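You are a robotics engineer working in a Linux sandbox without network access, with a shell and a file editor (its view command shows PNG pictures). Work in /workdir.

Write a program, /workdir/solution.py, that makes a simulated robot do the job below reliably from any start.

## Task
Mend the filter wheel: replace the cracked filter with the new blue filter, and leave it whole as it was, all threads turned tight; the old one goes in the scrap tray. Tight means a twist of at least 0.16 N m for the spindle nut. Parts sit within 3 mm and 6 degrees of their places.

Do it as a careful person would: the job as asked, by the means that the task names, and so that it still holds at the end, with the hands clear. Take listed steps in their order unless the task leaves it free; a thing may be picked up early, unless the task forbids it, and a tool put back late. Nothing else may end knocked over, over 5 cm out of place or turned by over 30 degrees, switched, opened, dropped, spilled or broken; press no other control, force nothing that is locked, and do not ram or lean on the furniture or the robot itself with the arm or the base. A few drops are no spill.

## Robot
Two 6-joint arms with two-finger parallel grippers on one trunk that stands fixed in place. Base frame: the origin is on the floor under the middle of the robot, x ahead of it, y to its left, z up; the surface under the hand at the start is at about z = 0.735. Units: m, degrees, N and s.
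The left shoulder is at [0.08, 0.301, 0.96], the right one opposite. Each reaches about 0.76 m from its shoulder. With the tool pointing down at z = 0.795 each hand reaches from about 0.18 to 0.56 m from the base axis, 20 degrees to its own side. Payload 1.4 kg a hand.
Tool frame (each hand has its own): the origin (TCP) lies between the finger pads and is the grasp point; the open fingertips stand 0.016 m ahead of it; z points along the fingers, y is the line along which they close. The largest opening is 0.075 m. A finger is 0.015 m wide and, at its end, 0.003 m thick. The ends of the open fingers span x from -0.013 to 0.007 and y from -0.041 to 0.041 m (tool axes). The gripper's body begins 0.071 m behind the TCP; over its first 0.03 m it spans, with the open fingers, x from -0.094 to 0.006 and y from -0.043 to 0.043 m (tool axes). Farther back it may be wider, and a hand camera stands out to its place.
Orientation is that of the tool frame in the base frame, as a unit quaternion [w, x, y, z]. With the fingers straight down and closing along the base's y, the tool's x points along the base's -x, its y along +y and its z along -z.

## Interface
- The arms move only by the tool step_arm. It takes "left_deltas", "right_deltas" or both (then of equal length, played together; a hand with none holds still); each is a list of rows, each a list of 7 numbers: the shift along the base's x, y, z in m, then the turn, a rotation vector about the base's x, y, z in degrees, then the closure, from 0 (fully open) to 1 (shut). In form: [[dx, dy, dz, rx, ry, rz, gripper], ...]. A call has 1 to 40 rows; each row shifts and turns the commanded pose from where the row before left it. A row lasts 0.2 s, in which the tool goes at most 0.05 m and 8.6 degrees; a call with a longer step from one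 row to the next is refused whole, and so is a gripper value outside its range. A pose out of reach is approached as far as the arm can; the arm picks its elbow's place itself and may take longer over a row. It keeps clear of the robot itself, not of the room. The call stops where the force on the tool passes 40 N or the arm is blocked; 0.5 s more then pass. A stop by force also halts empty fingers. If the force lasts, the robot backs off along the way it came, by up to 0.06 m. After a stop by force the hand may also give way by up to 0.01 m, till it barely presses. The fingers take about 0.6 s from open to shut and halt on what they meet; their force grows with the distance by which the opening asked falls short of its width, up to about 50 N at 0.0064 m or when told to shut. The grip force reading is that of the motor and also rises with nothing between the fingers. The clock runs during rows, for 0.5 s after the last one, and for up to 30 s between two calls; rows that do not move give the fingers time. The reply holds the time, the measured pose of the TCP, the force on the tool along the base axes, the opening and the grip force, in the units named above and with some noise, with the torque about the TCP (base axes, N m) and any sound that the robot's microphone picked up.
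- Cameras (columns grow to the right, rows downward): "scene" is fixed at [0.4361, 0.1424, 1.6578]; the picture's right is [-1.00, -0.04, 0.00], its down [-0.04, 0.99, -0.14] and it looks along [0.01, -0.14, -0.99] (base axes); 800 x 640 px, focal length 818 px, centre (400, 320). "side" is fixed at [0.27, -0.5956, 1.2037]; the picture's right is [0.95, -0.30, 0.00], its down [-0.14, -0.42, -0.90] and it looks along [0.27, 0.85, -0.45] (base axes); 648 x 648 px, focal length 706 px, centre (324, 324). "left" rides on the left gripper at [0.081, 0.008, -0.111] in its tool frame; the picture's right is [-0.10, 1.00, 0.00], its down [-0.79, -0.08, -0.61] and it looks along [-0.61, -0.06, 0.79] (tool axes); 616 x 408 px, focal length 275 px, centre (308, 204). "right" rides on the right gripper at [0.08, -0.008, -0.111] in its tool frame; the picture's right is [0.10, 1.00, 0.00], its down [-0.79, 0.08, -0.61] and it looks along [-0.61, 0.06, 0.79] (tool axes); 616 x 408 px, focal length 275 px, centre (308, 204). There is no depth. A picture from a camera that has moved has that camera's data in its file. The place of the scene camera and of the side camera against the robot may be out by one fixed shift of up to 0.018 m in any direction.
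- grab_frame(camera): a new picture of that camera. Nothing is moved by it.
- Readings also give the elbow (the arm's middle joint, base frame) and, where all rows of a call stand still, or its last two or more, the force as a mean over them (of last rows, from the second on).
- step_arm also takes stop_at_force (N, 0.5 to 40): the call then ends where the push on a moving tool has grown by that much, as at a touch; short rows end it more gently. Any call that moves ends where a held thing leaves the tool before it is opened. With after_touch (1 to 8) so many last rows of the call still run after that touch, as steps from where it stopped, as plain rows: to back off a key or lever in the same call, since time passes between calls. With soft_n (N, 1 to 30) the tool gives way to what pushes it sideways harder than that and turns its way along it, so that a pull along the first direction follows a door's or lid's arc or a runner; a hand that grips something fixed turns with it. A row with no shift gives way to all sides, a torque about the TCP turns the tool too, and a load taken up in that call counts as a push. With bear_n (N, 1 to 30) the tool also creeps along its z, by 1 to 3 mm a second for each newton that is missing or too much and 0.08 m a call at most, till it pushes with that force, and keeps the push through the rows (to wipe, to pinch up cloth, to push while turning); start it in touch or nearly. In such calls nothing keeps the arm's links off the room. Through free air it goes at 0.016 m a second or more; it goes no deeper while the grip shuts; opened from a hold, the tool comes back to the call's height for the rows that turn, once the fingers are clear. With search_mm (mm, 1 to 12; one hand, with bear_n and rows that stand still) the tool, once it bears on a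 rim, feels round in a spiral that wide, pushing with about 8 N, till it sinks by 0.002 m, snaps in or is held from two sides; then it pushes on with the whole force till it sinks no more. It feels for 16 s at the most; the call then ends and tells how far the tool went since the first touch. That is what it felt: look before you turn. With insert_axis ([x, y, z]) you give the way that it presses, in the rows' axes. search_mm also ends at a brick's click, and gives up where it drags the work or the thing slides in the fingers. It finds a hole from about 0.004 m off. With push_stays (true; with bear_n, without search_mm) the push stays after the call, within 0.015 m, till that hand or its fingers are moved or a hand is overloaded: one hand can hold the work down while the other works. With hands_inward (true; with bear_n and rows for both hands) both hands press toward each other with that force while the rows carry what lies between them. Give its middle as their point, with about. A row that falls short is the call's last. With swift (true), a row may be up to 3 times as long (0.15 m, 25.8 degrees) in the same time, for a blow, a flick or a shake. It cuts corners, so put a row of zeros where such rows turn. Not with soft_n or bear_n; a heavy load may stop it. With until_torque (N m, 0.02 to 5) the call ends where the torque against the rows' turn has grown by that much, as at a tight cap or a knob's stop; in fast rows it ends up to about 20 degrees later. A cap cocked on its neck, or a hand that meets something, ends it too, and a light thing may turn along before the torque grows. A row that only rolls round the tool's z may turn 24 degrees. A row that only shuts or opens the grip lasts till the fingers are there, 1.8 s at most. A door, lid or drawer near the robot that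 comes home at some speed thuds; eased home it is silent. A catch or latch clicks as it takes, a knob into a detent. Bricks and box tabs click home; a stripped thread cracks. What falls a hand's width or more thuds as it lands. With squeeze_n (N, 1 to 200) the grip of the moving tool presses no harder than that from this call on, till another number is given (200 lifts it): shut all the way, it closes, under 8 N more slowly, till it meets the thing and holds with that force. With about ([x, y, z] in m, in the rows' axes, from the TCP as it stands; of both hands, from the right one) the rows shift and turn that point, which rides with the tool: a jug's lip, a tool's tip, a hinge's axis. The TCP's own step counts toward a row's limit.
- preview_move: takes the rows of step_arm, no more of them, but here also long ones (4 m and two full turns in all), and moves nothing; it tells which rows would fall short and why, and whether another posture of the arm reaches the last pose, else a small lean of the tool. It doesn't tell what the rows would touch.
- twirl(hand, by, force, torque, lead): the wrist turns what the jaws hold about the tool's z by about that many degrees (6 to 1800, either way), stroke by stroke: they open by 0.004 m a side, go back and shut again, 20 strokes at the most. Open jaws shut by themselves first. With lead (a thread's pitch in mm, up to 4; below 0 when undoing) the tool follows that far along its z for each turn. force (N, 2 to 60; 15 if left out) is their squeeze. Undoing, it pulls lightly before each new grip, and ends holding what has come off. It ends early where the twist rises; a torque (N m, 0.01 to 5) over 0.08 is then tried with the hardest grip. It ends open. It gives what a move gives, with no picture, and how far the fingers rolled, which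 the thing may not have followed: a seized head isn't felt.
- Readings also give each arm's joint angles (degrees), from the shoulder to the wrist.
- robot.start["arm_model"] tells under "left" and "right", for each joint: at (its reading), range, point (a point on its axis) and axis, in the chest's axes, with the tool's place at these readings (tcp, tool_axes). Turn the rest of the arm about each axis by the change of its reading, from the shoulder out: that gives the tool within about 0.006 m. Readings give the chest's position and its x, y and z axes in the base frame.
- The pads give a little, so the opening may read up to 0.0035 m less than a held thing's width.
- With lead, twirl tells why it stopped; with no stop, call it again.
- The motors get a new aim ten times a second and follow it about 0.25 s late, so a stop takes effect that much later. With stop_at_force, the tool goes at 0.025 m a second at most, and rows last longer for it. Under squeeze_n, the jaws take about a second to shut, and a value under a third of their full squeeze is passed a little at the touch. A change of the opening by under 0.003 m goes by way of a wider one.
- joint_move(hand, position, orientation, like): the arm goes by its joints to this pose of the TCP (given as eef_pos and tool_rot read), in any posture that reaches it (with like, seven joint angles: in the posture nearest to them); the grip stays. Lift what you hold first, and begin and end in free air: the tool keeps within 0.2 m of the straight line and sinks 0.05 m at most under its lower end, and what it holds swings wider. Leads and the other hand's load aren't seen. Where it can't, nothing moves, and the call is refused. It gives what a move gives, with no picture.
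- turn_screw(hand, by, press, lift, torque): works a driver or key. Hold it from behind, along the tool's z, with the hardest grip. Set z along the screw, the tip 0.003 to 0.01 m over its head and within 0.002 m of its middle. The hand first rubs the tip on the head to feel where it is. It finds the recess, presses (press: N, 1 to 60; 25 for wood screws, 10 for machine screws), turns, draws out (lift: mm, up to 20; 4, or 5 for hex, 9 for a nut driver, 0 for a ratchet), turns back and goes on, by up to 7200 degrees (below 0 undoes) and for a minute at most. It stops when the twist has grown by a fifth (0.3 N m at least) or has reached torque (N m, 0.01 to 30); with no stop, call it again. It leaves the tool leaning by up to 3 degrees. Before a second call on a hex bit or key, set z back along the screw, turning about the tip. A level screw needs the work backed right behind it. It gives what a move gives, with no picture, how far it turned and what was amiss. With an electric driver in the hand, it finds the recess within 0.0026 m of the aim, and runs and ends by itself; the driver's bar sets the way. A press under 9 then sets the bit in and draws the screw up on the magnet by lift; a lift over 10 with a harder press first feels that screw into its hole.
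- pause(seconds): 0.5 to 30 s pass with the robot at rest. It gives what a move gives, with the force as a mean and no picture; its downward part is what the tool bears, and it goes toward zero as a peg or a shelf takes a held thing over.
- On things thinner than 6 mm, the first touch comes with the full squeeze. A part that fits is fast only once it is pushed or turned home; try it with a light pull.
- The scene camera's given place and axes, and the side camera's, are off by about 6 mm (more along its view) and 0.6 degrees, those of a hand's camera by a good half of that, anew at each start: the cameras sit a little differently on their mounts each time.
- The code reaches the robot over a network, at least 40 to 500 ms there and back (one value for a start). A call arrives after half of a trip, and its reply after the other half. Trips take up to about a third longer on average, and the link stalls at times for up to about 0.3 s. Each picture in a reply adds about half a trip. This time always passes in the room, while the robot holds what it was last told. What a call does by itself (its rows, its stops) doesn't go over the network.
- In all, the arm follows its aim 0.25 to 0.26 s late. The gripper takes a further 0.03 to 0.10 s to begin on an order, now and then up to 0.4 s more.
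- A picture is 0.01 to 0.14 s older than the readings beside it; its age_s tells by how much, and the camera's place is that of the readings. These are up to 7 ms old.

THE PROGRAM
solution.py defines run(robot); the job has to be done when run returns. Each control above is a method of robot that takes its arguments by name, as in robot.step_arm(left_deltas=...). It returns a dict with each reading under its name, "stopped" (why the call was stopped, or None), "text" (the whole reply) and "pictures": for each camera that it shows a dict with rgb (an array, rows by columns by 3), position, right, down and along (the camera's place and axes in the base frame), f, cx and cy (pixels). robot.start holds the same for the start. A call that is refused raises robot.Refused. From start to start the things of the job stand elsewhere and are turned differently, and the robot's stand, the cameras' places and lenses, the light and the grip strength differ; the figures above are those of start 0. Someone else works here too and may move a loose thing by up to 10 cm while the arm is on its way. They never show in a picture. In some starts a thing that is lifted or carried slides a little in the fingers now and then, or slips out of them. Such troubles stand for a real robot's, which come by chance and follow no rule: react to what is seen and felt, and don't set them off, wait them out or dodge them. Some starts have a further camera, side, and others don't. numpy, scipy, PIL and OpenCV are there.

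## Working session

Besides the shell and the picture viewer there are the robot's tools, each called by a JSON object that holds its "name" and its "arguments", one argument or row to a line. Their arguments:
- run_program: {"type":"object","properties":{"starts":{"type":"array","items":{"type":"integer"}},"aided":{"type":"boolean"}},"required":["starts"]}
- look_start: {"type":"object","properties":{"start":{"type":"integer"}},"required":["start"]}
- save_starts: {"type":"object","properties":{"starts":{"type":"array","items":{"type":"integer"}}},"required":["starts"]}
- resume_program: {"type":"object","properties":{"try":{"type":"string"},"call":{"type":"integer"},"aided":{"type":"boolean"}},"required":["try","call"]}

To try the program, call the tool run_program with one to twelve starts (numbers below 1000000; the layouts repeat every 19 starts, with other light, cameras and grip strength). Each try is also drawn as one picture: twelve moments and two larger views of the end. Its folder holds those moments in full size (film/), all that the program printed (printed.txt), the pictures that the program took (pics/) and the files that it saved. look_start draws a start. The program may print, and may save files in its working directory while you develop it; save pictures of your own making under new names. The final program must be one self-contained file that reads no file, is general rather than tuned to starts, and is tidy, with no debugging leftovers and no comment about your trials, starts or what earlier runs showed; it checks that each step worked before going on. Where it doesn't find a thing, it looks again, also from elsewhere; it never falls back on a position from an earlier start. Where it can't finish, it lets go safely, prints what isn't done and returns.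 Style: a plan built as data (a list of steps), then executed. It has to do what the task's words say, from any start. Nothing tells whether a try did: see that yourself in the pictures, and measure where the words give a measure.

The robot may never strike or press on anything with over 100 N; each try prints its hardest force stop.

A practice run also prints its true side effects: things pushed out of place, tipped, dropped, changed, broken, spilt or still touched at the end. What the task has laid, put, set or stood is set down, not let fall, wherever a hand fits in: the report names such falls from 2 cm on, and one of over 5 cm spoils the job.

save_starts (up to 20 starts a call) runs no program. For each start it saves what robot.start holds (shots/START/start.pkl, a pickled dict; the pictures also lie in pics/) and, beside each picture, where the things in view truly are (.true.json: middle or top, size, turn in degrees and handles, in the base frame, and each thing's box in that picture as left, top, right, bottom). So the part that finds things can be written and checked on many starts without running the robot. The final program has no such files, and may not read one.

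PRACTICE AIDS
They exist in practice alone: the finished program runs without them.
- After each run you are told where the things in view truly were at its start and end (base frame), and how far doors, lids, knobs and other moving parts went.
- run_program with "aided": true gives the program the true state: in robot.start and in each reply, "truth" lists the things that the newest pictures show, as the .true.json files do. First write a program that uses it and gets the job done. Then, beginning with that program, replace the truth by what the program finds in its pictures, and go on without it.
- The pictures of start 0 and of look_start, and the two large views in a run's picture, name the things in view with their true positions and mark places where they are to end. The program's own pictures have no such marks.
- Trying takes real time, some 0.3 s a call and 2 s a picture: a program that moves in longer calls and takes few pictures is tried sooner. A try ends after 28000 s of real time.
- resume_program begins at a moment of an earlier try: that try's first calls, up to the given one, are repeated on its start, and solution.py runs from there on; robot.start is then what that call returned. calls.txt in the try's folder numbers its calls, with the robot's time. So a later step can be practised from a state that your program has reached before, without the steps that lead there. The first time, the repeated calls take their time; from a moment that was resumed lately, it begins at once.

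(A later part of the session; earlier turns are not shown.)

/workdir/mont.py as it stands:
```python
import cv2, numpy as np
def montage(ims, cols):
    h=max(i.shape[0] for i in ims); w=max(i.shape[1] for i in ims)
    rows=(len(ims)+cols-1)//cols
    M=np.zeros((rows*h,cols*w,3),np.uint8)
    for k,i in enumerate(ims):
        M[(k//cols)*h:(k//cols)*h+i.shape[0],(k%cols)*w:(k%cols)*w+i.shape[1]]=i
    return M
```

View /workdir/v/b.png

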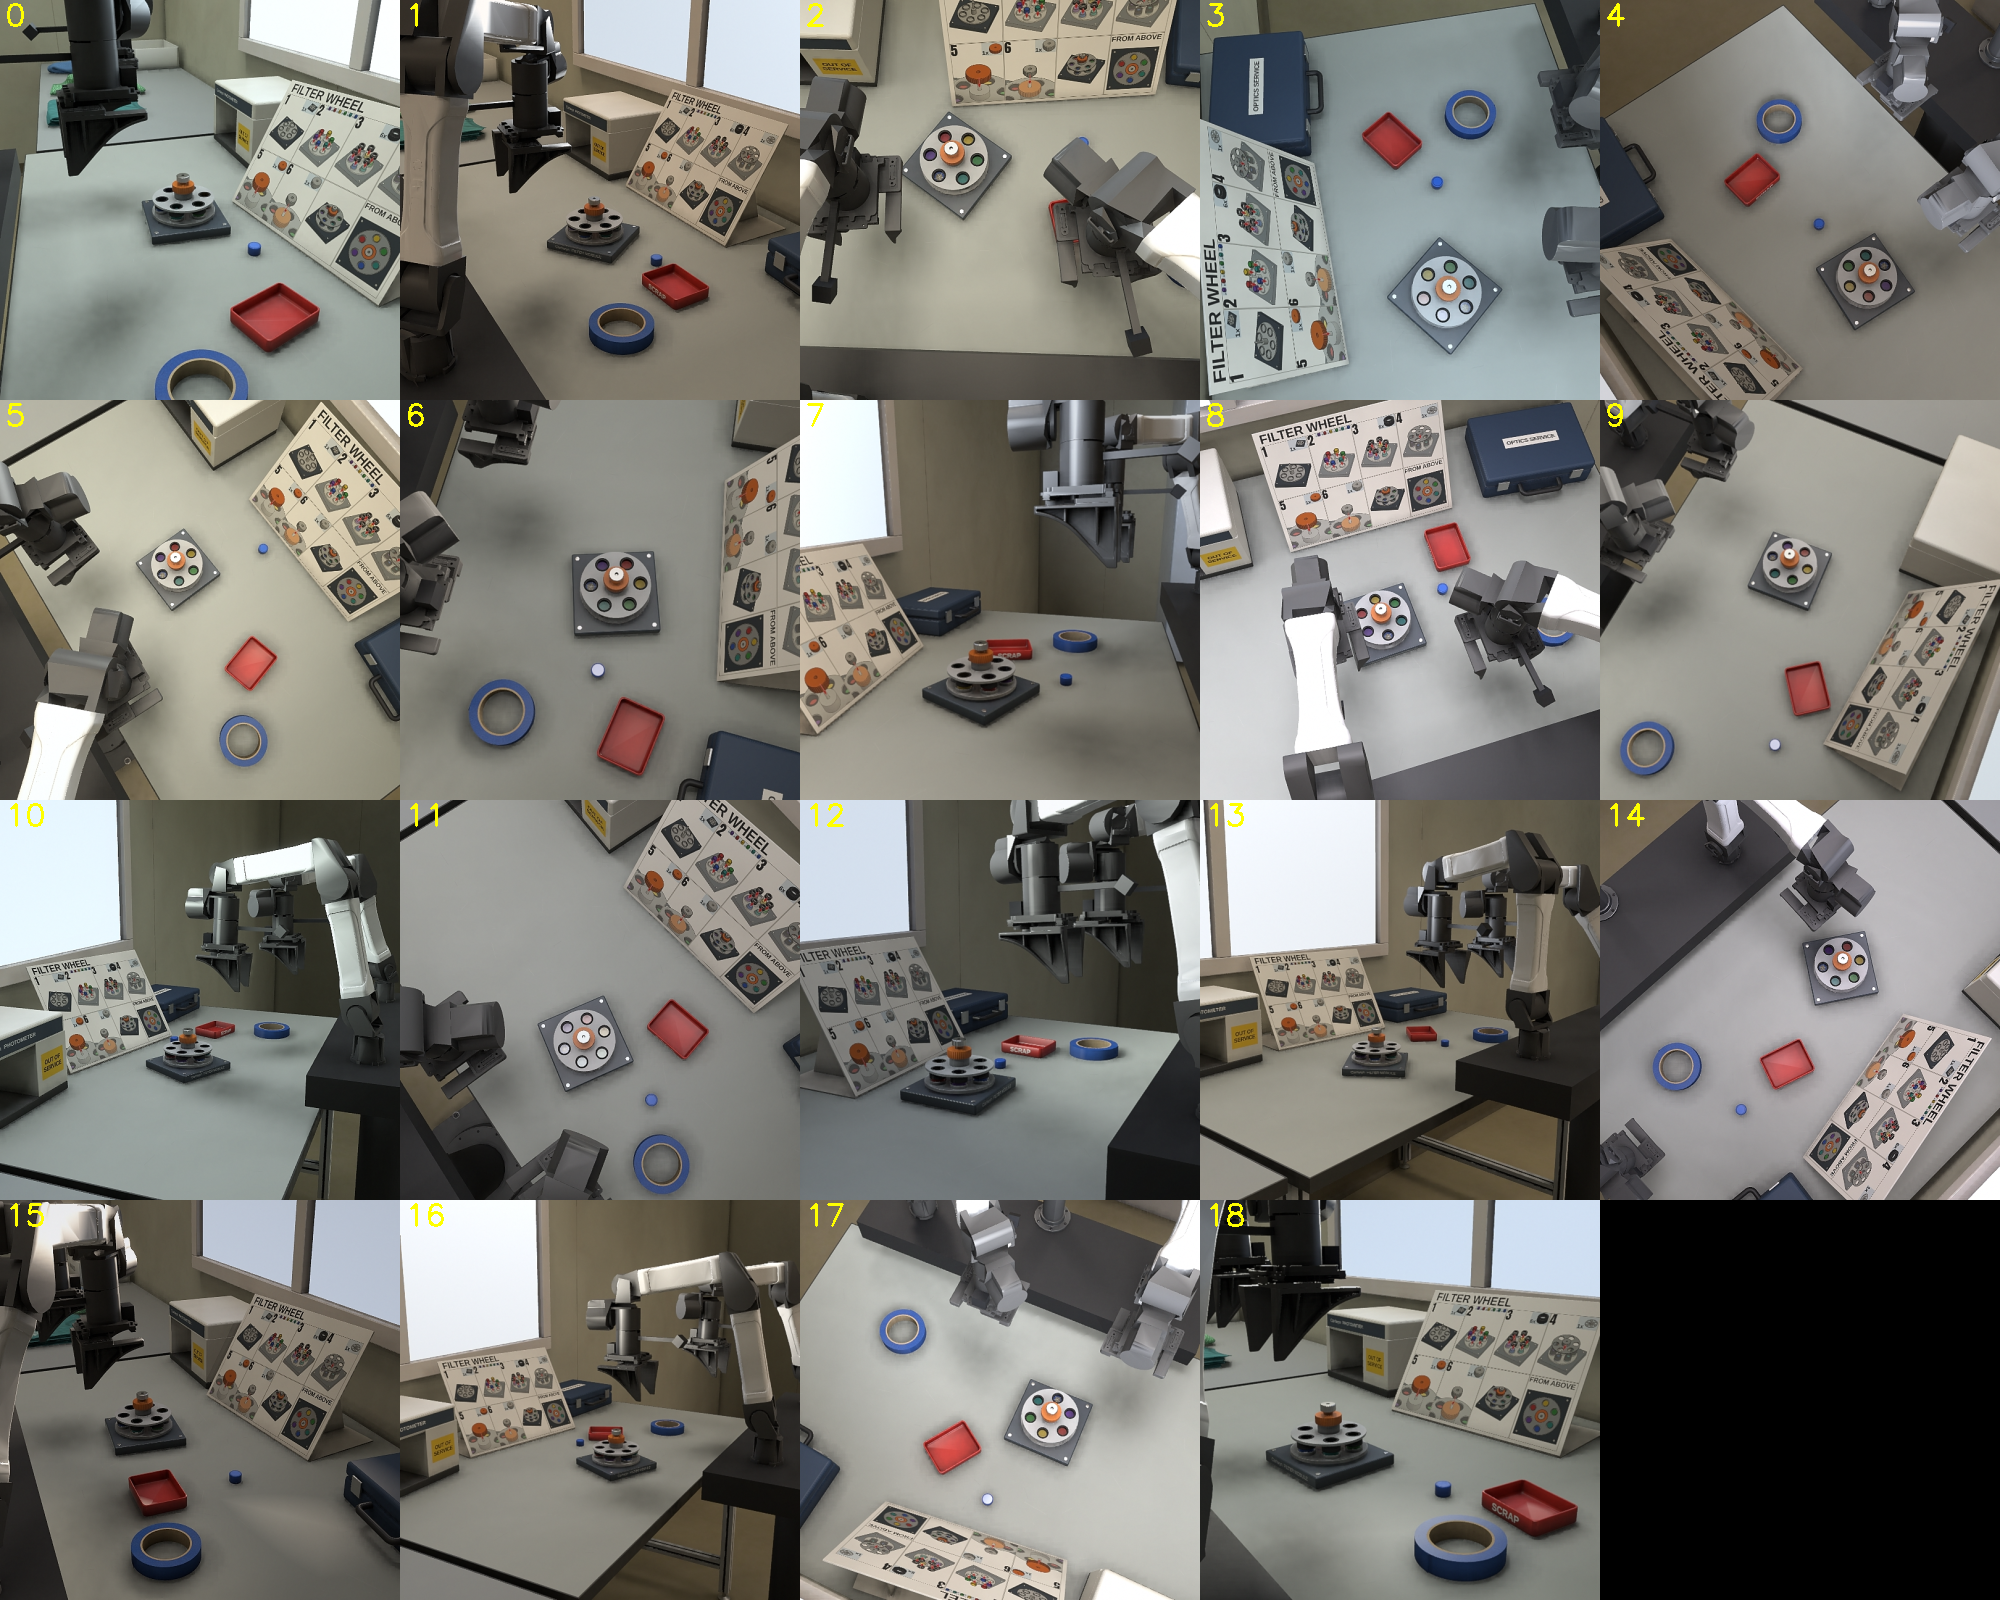

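```bash
cd /workdir; python3 -c "
import cv2
from mont import *
a=cv2.imread('shots/12/pics/000_scene.png')[0:210,160:570]
b=cv2.imread('shots/8/pics/000_side.png')[0:260,80:430]
c=cv2.imread('shots/2/pics/000_side.png')[0:180,220:610]
cv2.imwrite('v/a.png',montage([cv2.resize(a,None,fx=3.5,fy=3.5,interpolation=cv2.INTER_CUBIC),cv2.resize(b,None,fx=3.5,fy=3.5,interpolation=cv2.INTER_CUBIC)],1))
"; python3 - <<'E'
import json
for s in range(19):
    N=set()
    for c in ['scene','side','left','right']:
        for t in json.load(open(f'/workdir/shots/{s}/pics/000_{c}.true.json'))['things']:
            N.add(t['name'])
    print(s,sorted(N))
E
```

```text
0 ['baffle ring', 'belt pulley', 'blue filter', 'filter module', 'green filter', 'purple filter', 'red filter', 'spindle nut', 'teal filter', 'wheel cover', 'yellow filter']
1 ['baffle ring', 'belt pulley', 'blue filter', 'filter module', 'green filter', 'purple filter', 'red filter', 'spindle nut', 'teal filter', 'wheel cover', 'yellow filter']
2 ['baffle ring', 'belt pulley', 'blue filter', 'filter module', 'green filter', 'purple filter', 'red filter', 'spindle nut', 'teal filter', 'wheel cover', 'yellow filter']
3 ['baffle ring', 'belt pulley', 'blue filter', 'filter module', 'green filter', 'purple filter', 'red filter', 'spindle nut', 'teal filter', 'wheel cover', 'yellow filter']
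4 ['baffle ring', 'belt pulley', 'blue filter', 'filter module', 'green filter', 'purple filter', 'red filter', 'spindle nut', 'teal filter', 'wheel cover', 'yellow filter']
5 ['baffle ring', 'belt pulley', 'blue filter', 'filter module', 'green filter', 'purple filter', 'red filter', 'spindle nut', 'teal filter', 'wheel cover', 'yellow filter']
6 ['baffle ring', 'belt pulley', 'blue filter', 'filter module', 'green filter', 'purple filter', 'red filter', 'spindle nut', 'teal filter', 'wheel cover', 'yellow filter']
7 ['baffle ring', 'belt pulley', 'blue filter', 'filter module', 'green filter', 'purple filter', 'red filter', 'spindle nut', 'teal filter', 'wheel cover', 'yellow filter']
8 ['baffle ring', 'belt pulley', 'blue filter', 'filter module', 'green filter', 'purple filter', 'red filter', 'spindle nut', 'teal filter', 'wheel cover', 'yellow filter']
9 ['baffle ring', 'belt pulley', 'blue filter', 'filter module', 'green filter', 'purple filter', 'red filter', 'spindle nut', 'teal filter', 'wheel cover', 'yellow filter']
10 ['baffle ring', 'belt pulley', 'blue filter', 'filter module', 'green filter', 'purple filter', 'red filter', 'spindle nut', 'teal filter', 'wheel cover', 'yellow filter']
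11 ['baffle ring', 'belt pulley', 'blue filter', 'filter module', 'green filter', 'purple filter', 'red filter', 'spindle nut', 'teal filter', 'wheel cover', 'yellow filter']
12 ['baffle ring', 'belt pulley', 'blue filter', 'filter module', 'green filter', 'purple filter', 'red filter', 'spindle nut', 'teal filter', 'wheel cover', 'yellow filter']
13 ['baffle ring', 'belt pulley', 'blue filter', 'filter module', 'green filter', 'purple filter', 'red filter', 'spindle nut', 'teal filter', 'wheel cover', 'yellow filter']
14 ['baffle ring', 'belt pulley', 'blue filter', 'filter module', 'green filter', 'purple filter', 'red filter', 'spindle nut', 'teal filter', 'wheel cover', 'yellow filter']
15 ['baffle ring', 'belt pulley', 'blue filter', 'filter module', 'green filter', 'purple filter', 'red filter', 'spindle nut', 'teal filter', 'wheel cover', 'yellow filter']
16 ['baffle ring', 'belt pulley', 'blue filter', 'filter module', 'green filter', 'purple filter', 'red filter', 'spindle nut', 'teal filter', 'wheel cover', 'yellow filter']
17 ['baffle ring', 'belt pulley', 'blue filter', 'filter module', 'green filter', 'purple filter', 'red filter', 'spindle nut', 'teal filter', 'wheel cover', 'yellow filter']
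18 ['baffle ring', 'belt pulley', 'blue filter', 'filter module', 'green filter', 'purple filter', 'red filter', 'spindle nut', 'teal filter', 'wheel cover', 'yellow filter']
```

View /workdir/v/a.png

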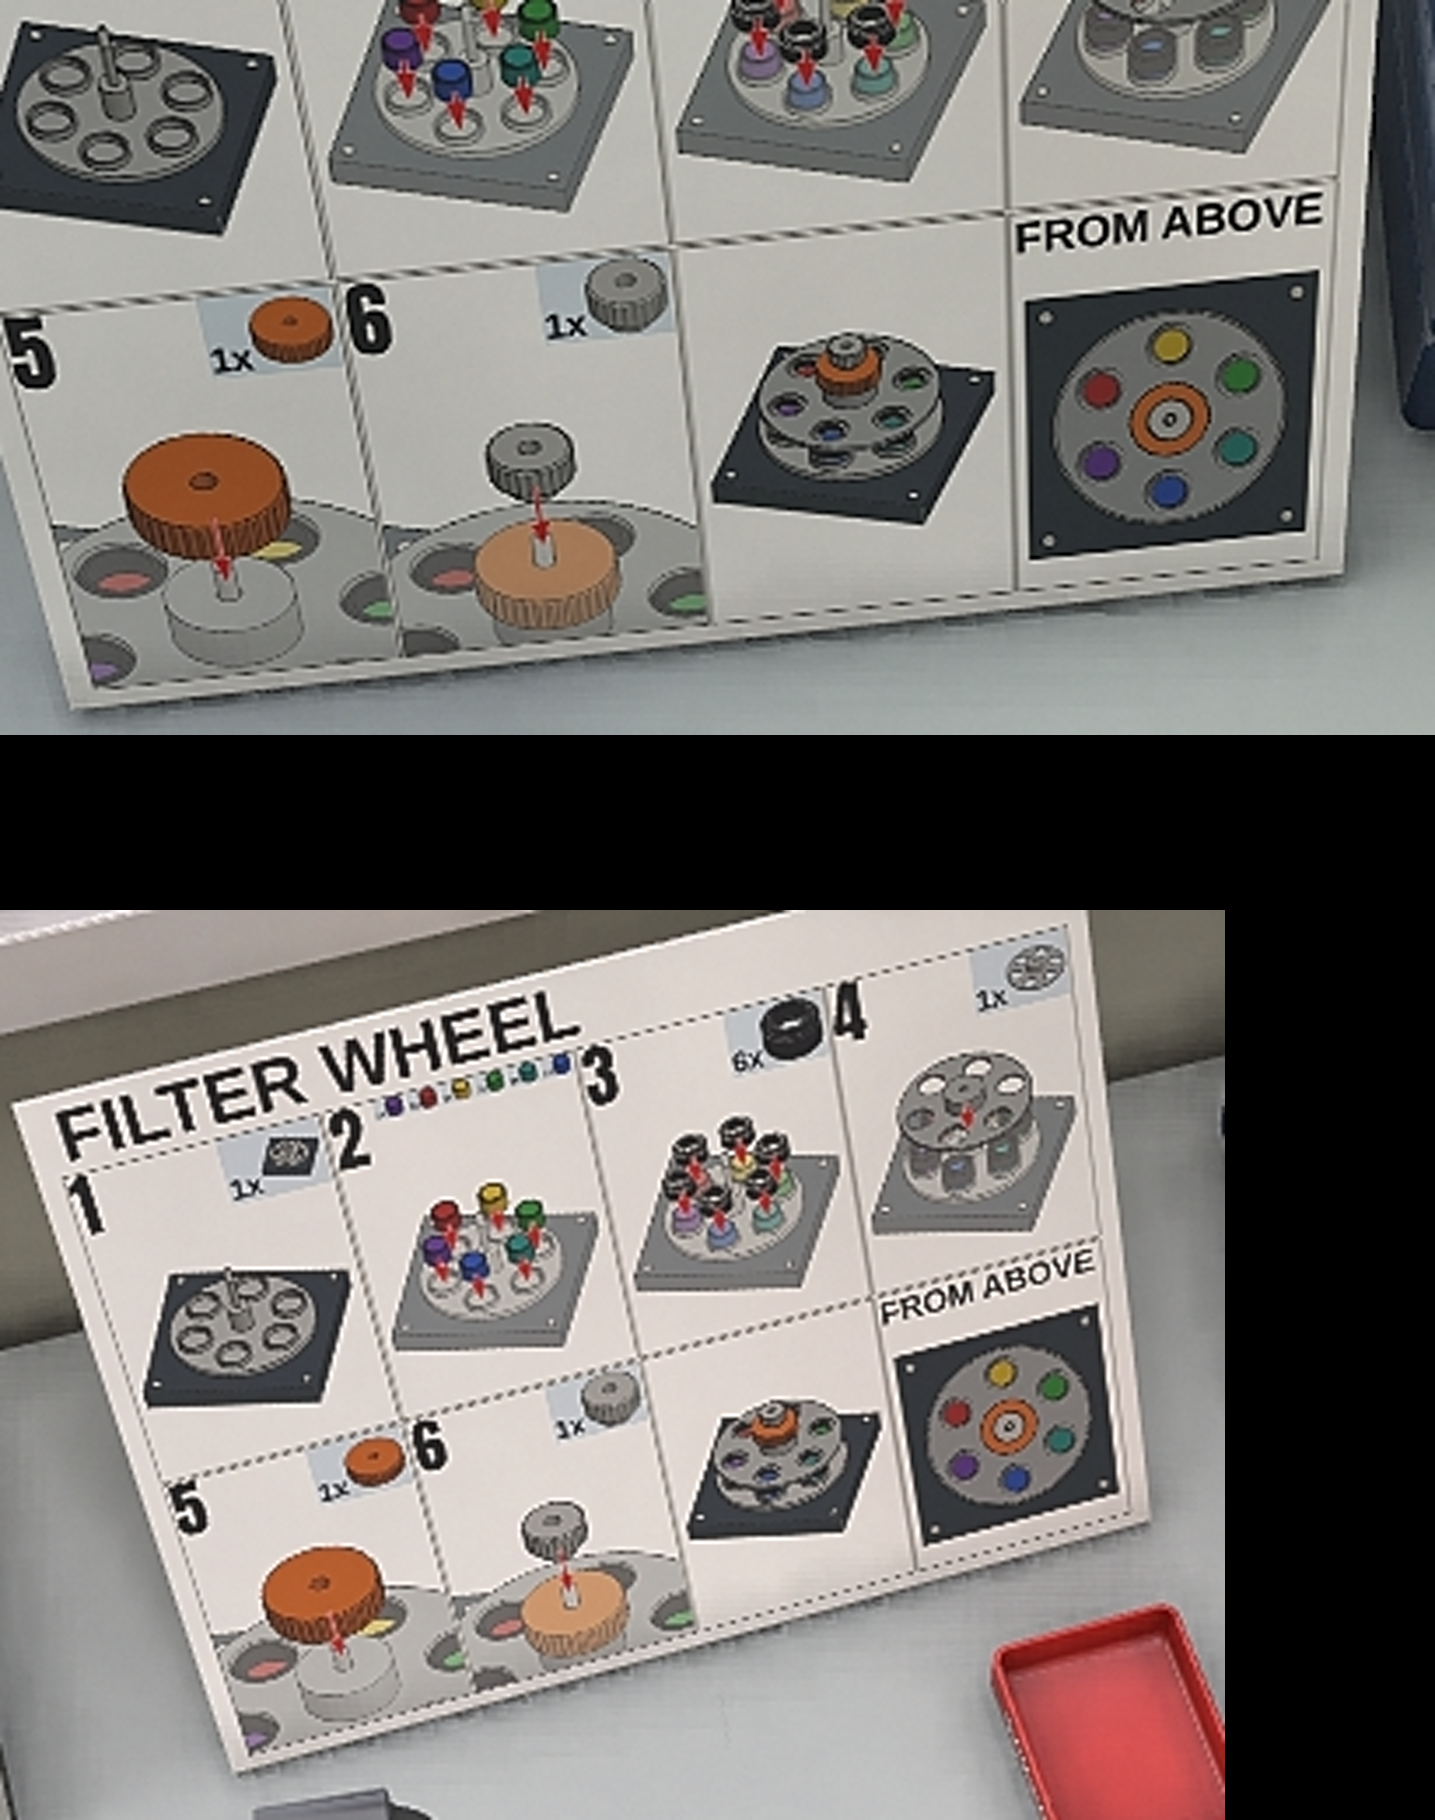

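```bash
cd /workdir; cat > kin.py <<'E'
import numpy as np, pickle
from scipy.spatial.transform import Rotation as Rot
class Kin:
    def __init__(s, start, hand):
        m=start['arm_model'][hand]
        s.at=np.array(m['at']); s.rng=np.array(m['range']); s.pt=np.array(m['point']); s.ax=np.array(m['axis'])
        s.tcp=np.array(m['tcp']); s.R=np.array(m['tool_axes']).T
        s.c=np.array(start['chest position']); s.C=np.array(start['chest axes']).T
        s.j=[i for i in range(7) if np.linalg.norm(s.ax[i])>0.5]
    def fk(s,q):
        p=s.tcp.copy(); R=s.R.copy()
        for i in s.j[::-1]:
            r=Rot.from_rotvec(s.ax[i]/np.linalg.norm(s.ax[i])*np.radians(q[i]-s.at[i])).as_matrix()
            p=s.pt[i]+r@(p-s.pt[i]); R=r@R
        return s.c+s.C@p, s.C@R
E
python3 - <<'E'
import pickle, numpy as np
import sys; sys.path.insert(0,'/workdir')
from kin import *
np.set_printoptions(precision=4,suppress=True,linewidth=200)
for s in [0,1,7,14]:
  st=pickle.load(open(f'/workdir/shots/{s}/start.pkl','rb'))
  for h in ['left','right']:
    k=Kin(st,h); P=k.pt
    print(s,h,k.at,'upper',np.linalg.norm(P[3]-P[1]),'fore',np.linalg.norm(P[4]-P[3]), 'J4->tcp in tool',k.R.T@(k.tcp-P[4]),'J5',k.R.T@(k.tcp-P[5]),'J6',k.R.T@(k.tcp-P[6]))
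st=pickle.load(open(f'/workdir/shots/0/start.pkl','rb'))
k=Kin(st,'left')
for q in ([0,0,0,90,90,90,0],[0,90,0,2,88,90,0],[0,90,0,2,0,90,0],[0,80,0,10,88,90,0],[0,80,0,10,88,90,90],[0,80,0,10,88,90,118],[0,80,0,10,88,120,0]):
    p,R=k.fk(np.array(q,float)); print(q,p,R[:,2],R[:,0])
E
```

```text
0 left [-3.14  9.51  0.   91.27 79.25 90.22 -3.36] upper 0.26401926066103587 fore 0.2523184693992891 J4->tcp in tool [ 0.044  -0.0003  0.2403] J5 [ 0.0834 -0.0023  0.1663] J6 [0.044 0.    0.131]
0 right [48.47 26.83  0.   68.32 84.59 89.67 48.44] upper 0.26404698445541847 fore 0.2521949047859611 J4->tcp in tool [ 0.0437 -0.0003  0.2403] J5 [ 0.0702 -0.0296  0.1663] J6 [ 0.044 -0.     0.131]
1 left [-39.08   3.54   0.    98.11  77.99  90.46 -38.92] upper 0.26400687491048414 fore 0.2522581812350196 J4->tcp in tool [ 0.0436 -0.0004  0.2403] J5 [ 0.0747 -0.0248  0.1663] J6 [ 0.044 -0.     0.131]
1 right [43.73 16.52  0.   82.57 80.79 90.03 43.53] upper 0.26401081417245015 fore 0.2522728285012082 J4->tcp in tool [0.0441 0.     0.2402] J5 [ 0.0726 -0.0272  0.1662] J6 [0.044  0.     0.1309]
7 left [-3.33  3.32  0.   90.81 85.84 90.18 -3.36] upper 0.2640394099372289 fore 0.25227758521121135 J4->tcp in tool [ 0.044  -0.0003  0.2403] J5 [ 0.0834 -0.0024  0.1663] J6 [ 0.044 -0.     0.131]
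7 right [48.59 26.92  0.   68.12 84.85 89.72 48.5 ] upper 0.2640040340600878 fore 0.25224571354138015 J4->tcp in tool [ 0.0437 -0.0002  0.2403] J5 [ 0.0701 -0.0296  0.1663] J6 [0.044 0.    0.131]
14 left [ -7.47   1.29   0.   100.34  78.32  90.22  -7.64] upper 0.26396687292158466 fore 0.25231765693268476 J4->tcp in tool [ 0.044  -0.0003  0.2403] J5 [ 0.0831 -0.0053  0.1663] J6 [ 0.0439 -0.0001  0.131 ]
14 right [-0.03 27.1   0.   92.82 59.77 90.21 -0.14] upper 0.26395653051212803 fore 0.2522644247610035 J4->tcp in tool [0.044  0.0003 0.2403] J5 [0.0835 0.0001 0.1663] J6 [ 0.044 -0.     0.131]
[0, 0, 0, 90, 90, 90, 0] [0.2809 0.2998 1.0438] [-0.0002  0.     -1.    ] [-1.      0.0005  0.0002]
[0, 90, 0, 2, 88, 90, 0] [0.547  0.2997 0.7712] [-0.0002  0.     -1.    ] [-1.      0.0005  0.0002]
[0, 90, 0, 2, 0, 90, 0] [0.8296 0.2996 0.9592] [ 0.9994 -0.0004 -0.0351] [-0.0351  0.0001 -0.9994]
[0, 80, 0, 10, 88, 90, 0] [0.5494 0.2997 0.8243] [ 0.0347 -0.     -0.9994] [-0.9994  0.0005 -0.0347]
[0, 80, 0, 10, 88, 90, 90] [0.5933 0.2557 0.8258] [ 0.0347 -0.     -0.9994] [-0.0005 -1.     -0.    ]
[0, 80, 0, 10, 88, 90, 118] [0.614  0.2608 0.8265] [ 0.0347 -0.     -0.9994] [ 0.4688 -0.8832  0.0163]
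[0, 80, 0, 10, 88, 120, 0] [0.5487 0.3828 0.8466] [ 0.0303  0.5    -0.8655] [-0.9994  0.0005 -0.0347]
```

```bash
cd /workdir; cat > solution.py <<'E'
import numpy as np, pickle, time
from scipy.spatial.transform import Rotation as Rot
np.set_printoptions(precision=4,suppress=True,linewidth=200)
def Rq(q): return Rot.from_quat([q[1],q[2],q[3],q[0]]).as_matrix()
DOWN=np.diag([-1.,1,-1])
def ori(yaw,tilt=0):
    return Rot.from_euler('z',yaw,degrees=True).as_matrix()@Rot.from_euler('y',-tilt,degrees=True).as_matrix()@DOWN
def run(robot):
    log=[]
    r=robot.start
    p=np.array(r['left_eef_pos']); R=Rq(r['left_tool_rot'])
    def go(P,Q,g=0,still=2):
        nonlocal p,R,r
        d=np.array(P)-p; w=Rot.from_matrix(Q@R.T).as_rotvec(degrees=True)
        n=int(max(1,np.ceil(np.linalg.norm(d)/0.02),np.ceil(np.linalg.norm(w)/6)))
        t=time.time()
        r=robot.step_arm(left_deltas=[[*(d/n),*(w/n),g]]*n+[[0,0,0,0,0,0,g]]*still)
        p=np.array(P,float);R=Q
        print('go',P,'err',np.array(r['left_eef_pos'])-p,Rot.from_matrix(Rq(r['left_tool_rot'])@R.T).as_rotvec(degrees=True),r['left_wrist_force'],r['stopped'],list(r['pictures']),r['clock'],round(time.time()-t,2))
    def look():
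        t=time.time()
        f=robot.grab_frame(camera='left')
        print(list(f), round(time.time()-t,2))
        f['cmd']=(p.copy(),R.copy()); f['move']={k:v for k,v in r.items() if k!='pictures'}
        log.append(f)
    go([0.40,0.22,0.93],ori(0)); print(r['text']); look(); print(log[-1]['text'])
    go([0.49,0.202,0.90],ori(0)); look()
    go([0.49,0.202,0.87],ori(0)); look()
    go([0.49,0.202,0.87],ori(0),g=0.5); look()
    go([0.49,0.202,0.87],ori(0),g=1,still=4); look()
    go([0.49,0.202,0.87],ori(45)); look()
    go([0.49,0.202,0.87],ori(-90)); look()
    go([0.49,0.202,0.87],ori(-10,25)); look()
    go([0.45,0.21,0.88],ori(-10,0)); look()
    go([0.39,0.21,0.82],ori(-10,30)); look()
    go([0.50,0.21,0.90],ori(-10,-10)); look()
    print(robot.preview_move(left_deltas=[[0.1,0,0,0,0,0,0],[0.1,0,0,0,0,0,0]]))
    print([a for a in dir(robot) if not a.startswith('_')])
    pickle.dump(log,open('log.pkl','wb'))
E
```

```text
(no output)
```

{"name": "run_program", "arguments": {
  "starts": [0],
  "aided": true
}}

```text
start 0: the program ran to its end; ended at 31 s after 23 calls; force stops 0; side effects: none; picture: runs/002_start0/film.png
truly, at the start (base frame, m): filter module middle [0.49, 0.202, 0.786], turned -94.0 degrees; blue filter middle [0.583, 0.045, 0.744], turned -150.0 degrees; baffle ring middle [0.445, 0.205, 0.786], turned -94.0 degrees; teal filter middle [0.465, 0.165, 0.776], turned -94.0 degrees; baffle ring middle [0.465, 0.165, 0.786], turned -94.0 degrees; green filter middle [0.51, 0.162, 0.776], turned -94.0 degrees; baffle ring middle [0.51, 0.162, 0.786], turned -94.0 degrees; yellow filter middle [0.535, 0.199, 0.776], turned -94.0 degrees; baffle ring middle [0.535, 0.199, 0.786], turned -94.0 degrees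; red filter middle [0.515, 0.239, 0.776], turned -94.0 degrees; baffle ring middle [0.515, 0.239, 0.786], turned -94.0 degrees; purple filter middle [0.47, 0.242, 0.776], turned -94.0 degrees; baffle ring middle [0.47, 0.242, 0.786], turned -94.0 degrees; wheel cover middle [0.49, 0.202, 0.801], turned -94.0 degrees; belt pulley middle [0.49, 0.202, 0.818], turned -94.0 degrees; spindle nut middle [0.49, 0.202, 0.834], turned -94.0 degrees
truly, at the end (base frame, m): filter module middle [0.49, 0.202, 0.786], turned -94.0 degrees; blue filter middle [0.583, 0.045, 0.744], turned -150.0 degrees; baffle ring middle [0.445, 0.205, 0.786], turned -94.0 degrees; teal filter middle [0.465, 0.165, 0.776], turned -94.0 degrees; baffle ring middle [0.465, 0.165, 0.786], turned -94.0 degrees; green filter middle [0.51, 0.162, 0.776], turned -94.0 degrees; baffle ring middle [0.51, 0.162, 0.786], turned -94.0 degrees; yellow filter middle [0.535, 0.199, 0.776], turned -94.0 degrees; baffle ring middle [0.535, 0.199, 0.786], turned -94.0 degrees; red filter middle [0.515, 0.239, 0.776], turned -94.0 degrees; baffle ring middle [0.515, 0.239, 0.786], turned -94.0 degrees; purple filter middle [0.47, 0.242, 0.776], turned -94.0 degrees; baffle ring middle [0.47, 0.242, 0.786], turned -94.0 degrees; wheel cover middle [0.49, 0.202, 0.801], turned -94.0 degrees; belt pulley middle [0.49, 0.202, 0.818], turned -94.0 degrees; spindle nut middle [0.49, 0.202, 0.834], turned -94.0 degrees
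rt': 'row 1, 2 (row 1: joint 4 at its end (1 is at the shoulder); short by 0.098 m and 0.0 degrees; no clear posture reaches the last pose from here)', 'truth': [{'name': 'filter module', 'centre': [0.49, 0.202, 0.786], 'size': [0.16, 0.16, 0.103], 'yaw': -94.0, 'tilt': 0, 'foot_top_z': [0.735, 0.838]}, {'name': 'blue filter', 'centre': [0.583, 0.045, 0.744], 'size': [0.025, 0.025, 0.018], 'yaw': -150.0, 'tilt': 0, 'foot_top_z': [0.735, 0.753]}, {'name': 'baffle ring', 'centre': [0.445, 0.205, 0.786], 'size': [0.032, 0.032, 0.017], 'yaw': -94.0, 'tilt': 0, 'foot_top_z': [0.778, 0.795]}, {'name': 'teal filter', 'centre': [0.465, 0.165, 0.776], 'size': [0.025, 0.025, 0.018], 'yaw': -94.0, 'tilt': 0, 'foot_top_z': [0.767, 0.785]}, {'name': 'baffle ring', 'centre': [0.465, 0.165, 0.786], 'size': [0.032, 0.032, 0.017], 'yaw': -94.0, 'tilt': 0, 'foot_top_z': [0.778, 0.795]}, {'name': 'green filter', 'centre': [0.51, 0.162, 0.776], 'size': [0.025, 0.025, 0.018], 'yaw': -94.0, 'tilt': 0, 'foot_top_z': [0.767, 0.785]}, {'name': 'baffle ring', 'centre': [0.51, 0.162, 0.786], 'size': [0.032, 0.032, 0.017], 'yaw': -94.0, 'tilt': 0, 'foot_top_z': [0.778, 0.795]}, {'name': 'yellow filter', 'centre': [0.535, 0.199, 0.776], 'size': [0.025, 0.025, 0.018], 'yaw': -94.0, 'tilt': 0, 'foot_top_z': [0.767, 0.785]}, {'name': 'baffle ring', 'centre': [0.535, 0.199, 0.786], 'size': [0.032, 0.032, 0.017], 'yaw': -94.0, 'tilt': 0, 'foot_top_z': [0.778, 0.795]}, {'name': 'red filter', 'centre': [0.515, 0.239, 0.776], 'size': [0.025, 0.025, 0.018], 'yaw': -94.0, 'tilt': 0, 'foot_top_z': [0.767, 0.785]}, {'name': 'baffle ring', 'centre': [0.515, 0.239, 0.786], 'size': [0.032, 0.032, 0.017], 'yaw': -94.0, 'tilt': 0, 'foot_top_z': [0.778, 0.795]}, {'name': 'purple filter', 'centre': [0.47, 0.242, 0.776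], 'size': [0.025, 0.025, 0.018], 'yaw': -94.0, 'tilt': 0, 'foot_top_z': [0.767, 0.785]}, {'name': 'baffle ring', 'centre': [0.47, 0.242, 0.786], 'size': [0.032, 0.032, 0.017], 'yaw': -94.0, 'tilt': 0, 'foot_top_z': [0.778, 0.795]}, {'name': 'wheel cover', 'centre': [0.49, 0.202, 0.801], 'size': [0.128, 0.126, 0.02], 'yaw': -94.0, 'tilt': 0, 'foot_top_z': [0.791, 0.811]}, {'name': 'belt pulley', 'centre': [0.49, 0.202, 0.818], 'size': [0.044, 0.044, 0.014], 'yaw': -94.0, 'tilt': 0, 'foot_top_z': [0.811, 0.825]}, {'name': 'spindle nut', 'centre': [0.49, 0.202, 0.834], 'size': [0.026, 0.026, 0.018], 'yaw': -94.0, 'tilt': 0, 'foot_top_z': [0.825, 0.843]}], 'pictures': {}}
['Refused', 'start']
```

```bash
cd /workdir; ls -R runs/002_start0 | head -70; cut -c1-400 runs/002_start0/printed.txt; cat runs/002_start0/calls.txt | cut -c1-200 | head
```

```text
runs/002_start0:
calls.txt
film
film.png
log.pkl
pics
printed.txt
solution.py

runs/002_start0/film:
00_0s.png
01_7s.png
02_7s.png
03_13s.png
04_13s.png
05_19s.png
06_19s.png
07_26s.png
08_26s.png
09_31s.png
10_31s.png
11_31s.png

runs/002_start0/pics:
000_left.json
000_left.png
000_right.json
000_right.png
000_scene.json
000_scene.png
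000_side.json
000_side.png
002_left.json
002_left.png
004_left.json
004_left.png
007_left.json
007_left.png
009_left.json
009_left.png
011_left.json
011_left.png
014_left.json
014_left.png
017_left.json
017_left.png
019_left.json
019_left.png
022_left.json
022_left.png
024_left.json
024_left.png
026_left.json
026_left.png
go [0.4, 0.22, 0.93] err [-0.0002 -0.0009  0.0015] [ 0.      0.1146 -0.4584] [-2.6, 0.7, -1.1] None [] 2.4 0.95
clock: 2.4
left_eef_pos: [0.3998, 0.2191, 0.9315]
left_tool_rot: [-0.001, 0.004, 1.0, 0.0]
left_wrist_force: [-2.6, 0.7, -1.1]
left_mean force: [-4.24, 0.8, -0.6]
left_wrist_torque: [-0.03, 0.04, -0.02]
left_grip_width: 0.0748
left_grasp_force: 0.2
left_joint angles: [11.9, 27.4, 0.0, 81.5, 71.2, 90.0, 11.6]
left_elbow: [0.1976, 0.2724, 1.1949]
right_eef_pos: [0.2737, -0.0077, 0.9932]
right_tool_rot: [-0.001, 0.0, 1.0, 0.003]
right_wrist_force: [-0.7, 0.7, 0.9]
right_mean force: [0.8, 0.96, 0.48]
right_wrist_torque: [-0.02, -0.01, -0.03]
right_grip_width: 0.075
right_grasp_force: 0.0
right_joint angles: [48.5, 26.8, 0.0, 68.3, 84.6, 89.7, 48.4]
right_elbow: [0.1526, -0.1963, 1.1951]
left joints allow a turn about the tool's z of: [130.0, -110.0]
chest position: [-0.0002, -0.0001, 0.9601]
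chest axes: [[1.0, 0.0, 0.0], [0.0, 1.0, 0.0], [0.0, 0.0, 1.0]]
['stopped', 'text', 'taken', 'truth', 'pictures'] 0.61
taken
go [0.49, 0.202, 0.9] err [-0.0011 -0.0006  0.0025] [-0.1146  0.      0.1146] [-3.7, 1.3, -0.5] None [] 4.8 0.91
['stopped', 'text', 'taken', 'truth', 'pictures'] 0.47
go [0.49, 0.202, 0.87] err [-0.0015  0.0002  0.002 ] [0.     0.1146 0.2292] [2.4, -0.4, 0.8] None [] 6.4 0.63
['stopped', 'text', 'taken', 'truth', 'pictures'] 0.56
go [0.49, 0.202, 0.87] err [-0.0016  0.0001  0.002 ] [-0.1146  0.1146  0.2292] [0.2, -0.5, 1.0] None [] 8.2 0.61
['stopped', 'text', 'taken', 'truth', 'pictures'] 0.44
go [0.49, 0.202, 0.87] err [-0.0016  0.0001  0.002 ] [-0.1146  0.1146  0.2292] [0.6, 0.2, -0.3] None [] 10.3 0.7
['stopped', 'text', 'taken', 'truth', 'pictures'] 0.43
go [0.49, 0.202, 0.87] err [-0.0016 -0.0004 -0.0006] [-0.1059 -0.0439 -0.0776] [3.5, 0.1, -0.5] None [] 13.2 1.0
['stopped', 'text', 'taken', 'truth', 'pictures'] 0.89
go [0.49, 0.202, 0.87] err [-0.0006 -0.0004 -0.0006] [0.081  0.2429 0.4049] [4.5, -1.4, -0.3] None [] 19.1 2.07
['stopped', 'text', 'taken', 'truth', 'pictures'] 0.8
go [0.49, 0.202, 0.87] err [-0.0011  0.0008 -0.0004] [-0.1092 -0.0481 -0.1344] [3.7, -1.2, -0.1] None [] 23.2 1.49
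['stopped', 'text', 'taken', 'truth', 'pictures'] 0.56
go [0.45, 0.21, 0.88] err [0.0001 0.0004 0.0001] [ 0.3425 -0.03   -0.0983] [-1.9, 0.2, 0.1] None [] 25.5 1.29
['stopped', 'text', 'taken', 'truth', 'pictures'] 0.68
go [0.39, 0.21, 0.82] err [-0.0008 -0.0003  0.0001] [ 0.0122  0.0842 -0.2177] [2.5, 0.1, -1.4] None [] 27.7 0.95
['stopped', 'text', 'taken', 'truth', 'pictures'] 0.48
go [0.5, 0.21, 0.9] err [-0.0167  0.0001 -0.0097] [-0.7259 -5.1032  0.2203] [-8.0, 0.7, -0.7] None [] 30.2 0.98
['stopped', 'text', 'taken', 'truth', 'pictures'] 0.5
{'stopped': None, 'text': 'left hand would fall short: row 1, 2 (row 1: joint 4 at its end (1 is at the shoulder); short by 0.098 m and 0.0 degrees; no clear posture reaches the last pose from here)', 'left hand would fall short': 'row 1, 2 (row 1: joint 4 at its end (1 is at the shoulder); short by 0.098 m and 0.0 degrees; no clear posture reaches the last pose from here)', 'truth': [{'name': 'fi
['Refused', 'start']
1 2.4 s step_arm
2 2.6 s grab_frame
3 4.8 s step_arm
4 4.9 s grab_frame
5 6.4 s step_arm
6 6.6 s grab_frame
7 8.2 s step_arm
8 8.3 s grab_frame
9 10.3 s step_arm
10 10.4 s grab_frame
```

```bash
cd /workdir; python3 -c "
import cv2,pickle
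from mont import *
L=pickle.load(open('runs/002_start0/log.pkl','rb'))
ims=[f['pictures']['left']['rgb'][:,:,::-1].copy() for f in L]
for k,i in enumerate(ims): cv2.putText(i,str(k),(5,25),0,1,(0,255,255),2)
cv2.imwrite('v/a.png',montage(ims,3))
"
```

```text
(no output)
```

View /workdir/v/a.png

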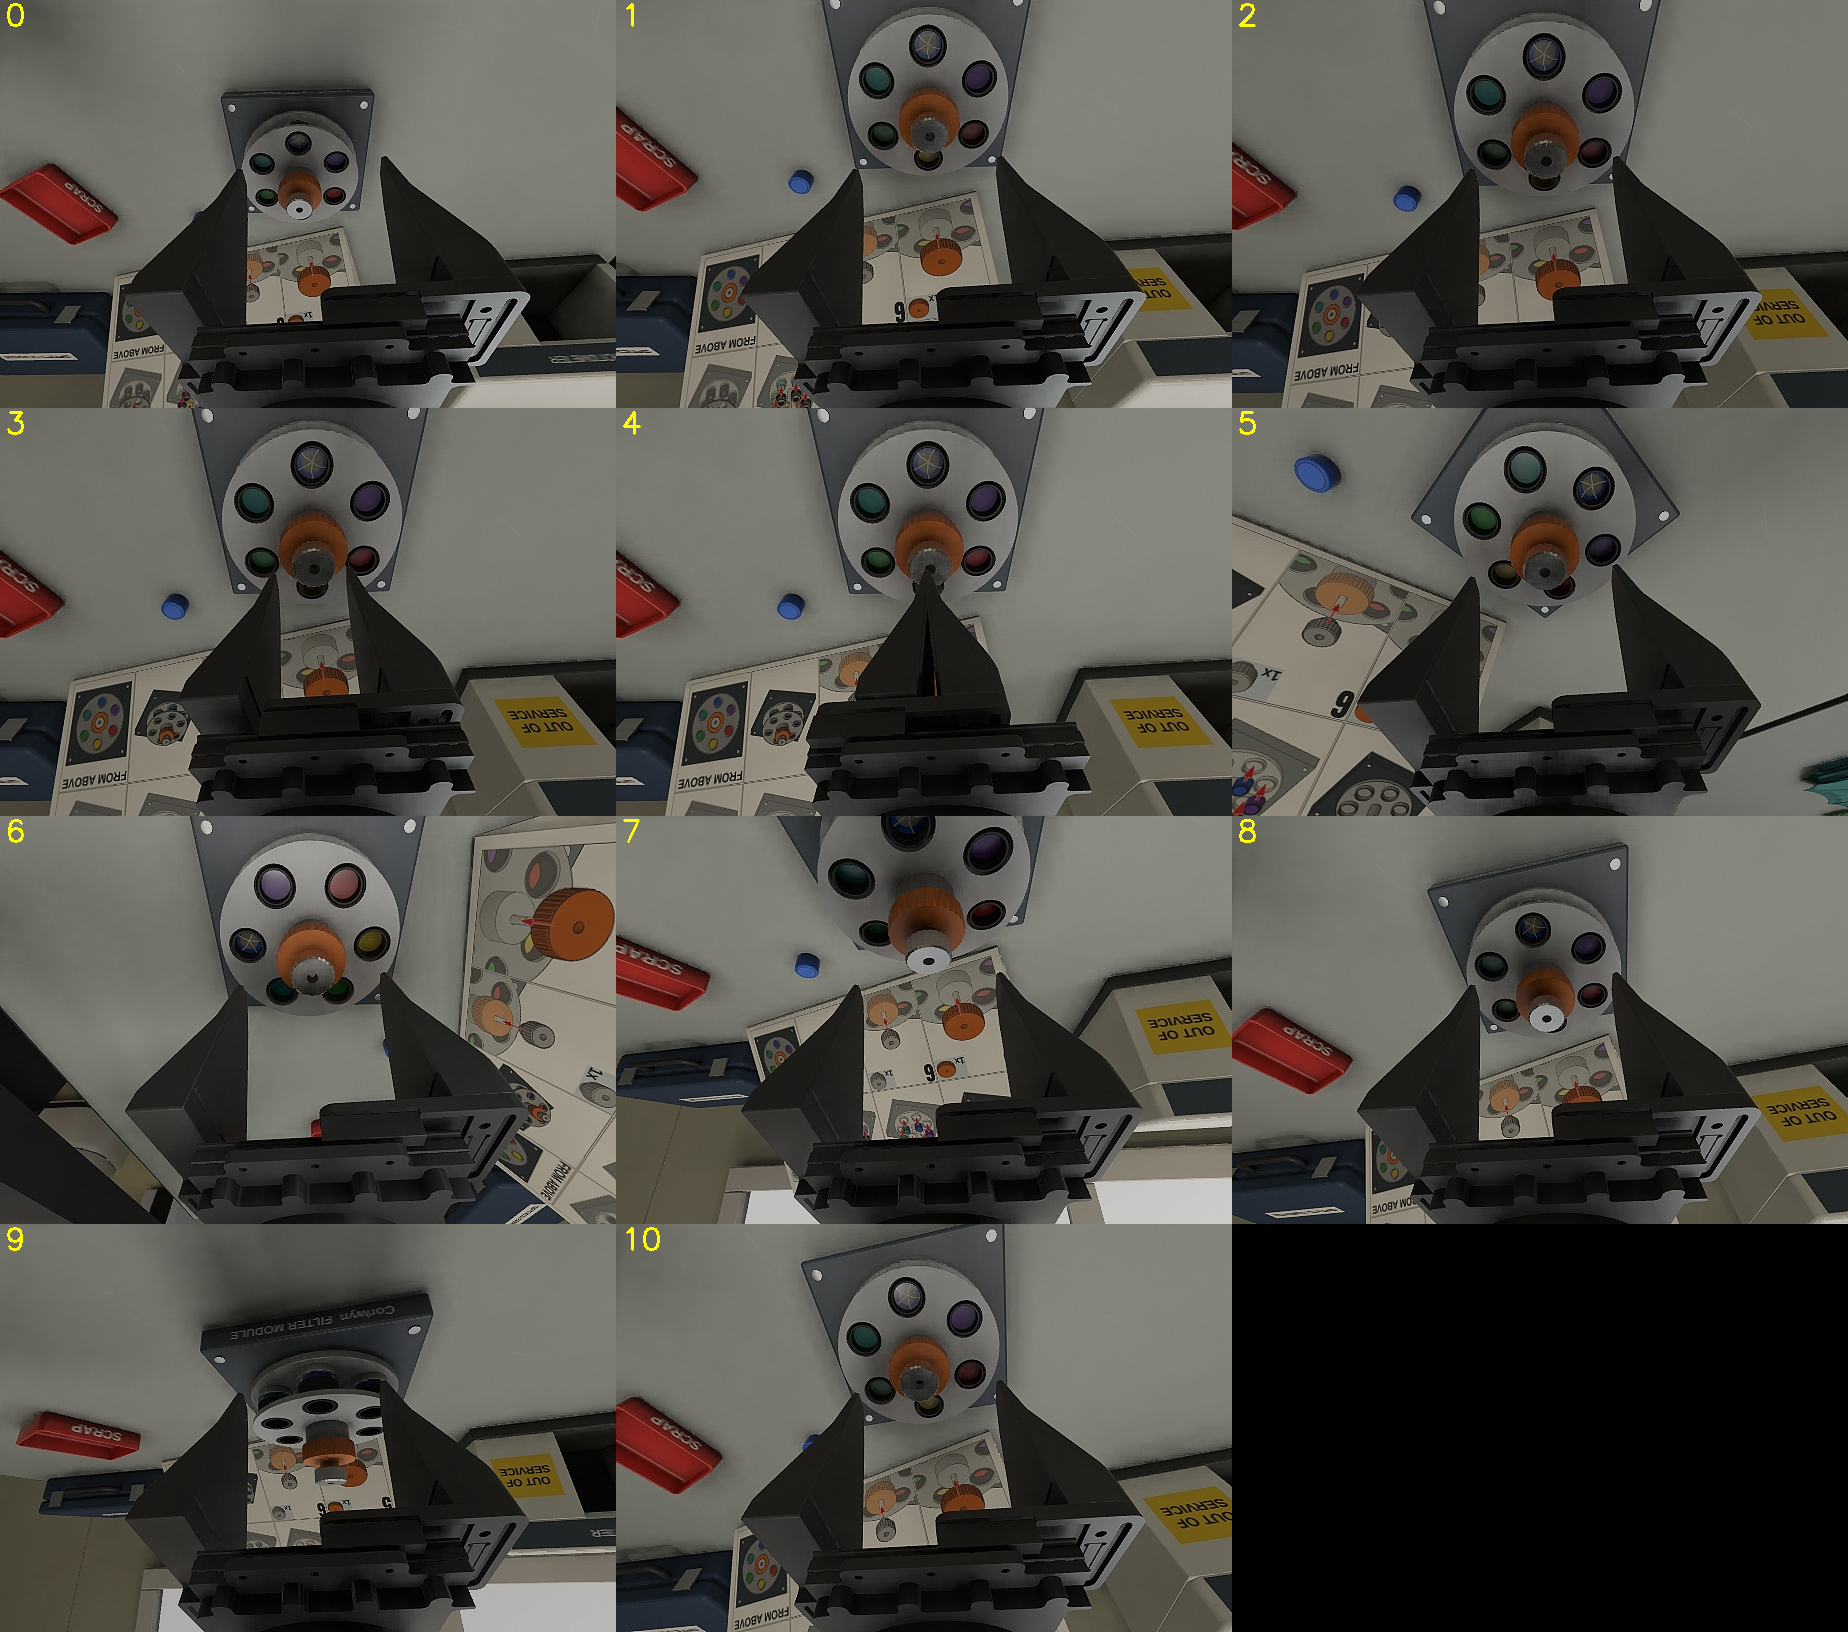

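```bash
cd /workdir; python3 -c "
import cv2,pickle,numpy as np
from mont import *
L=pickle.load(open('runs/002_start0/log.pkl','rb'))
def z(k,x0,y0,x1,y1,f=4):
    i=L[k]['pictures']['left']['rgb'][y0:y1,x0:x1,::-1]
    i=(255*(i/255.)**0.7).astype(np.uint8)
    return cv2.resize(i,None,fx=f,fy=f,interpolation=cv2.INTER_CUBIC)
cv2.imwrite('v/a.png',montage([z(2,190,0,440,220),z(9,190,55,440,275)],2))
"
```

```text
(no output)
```

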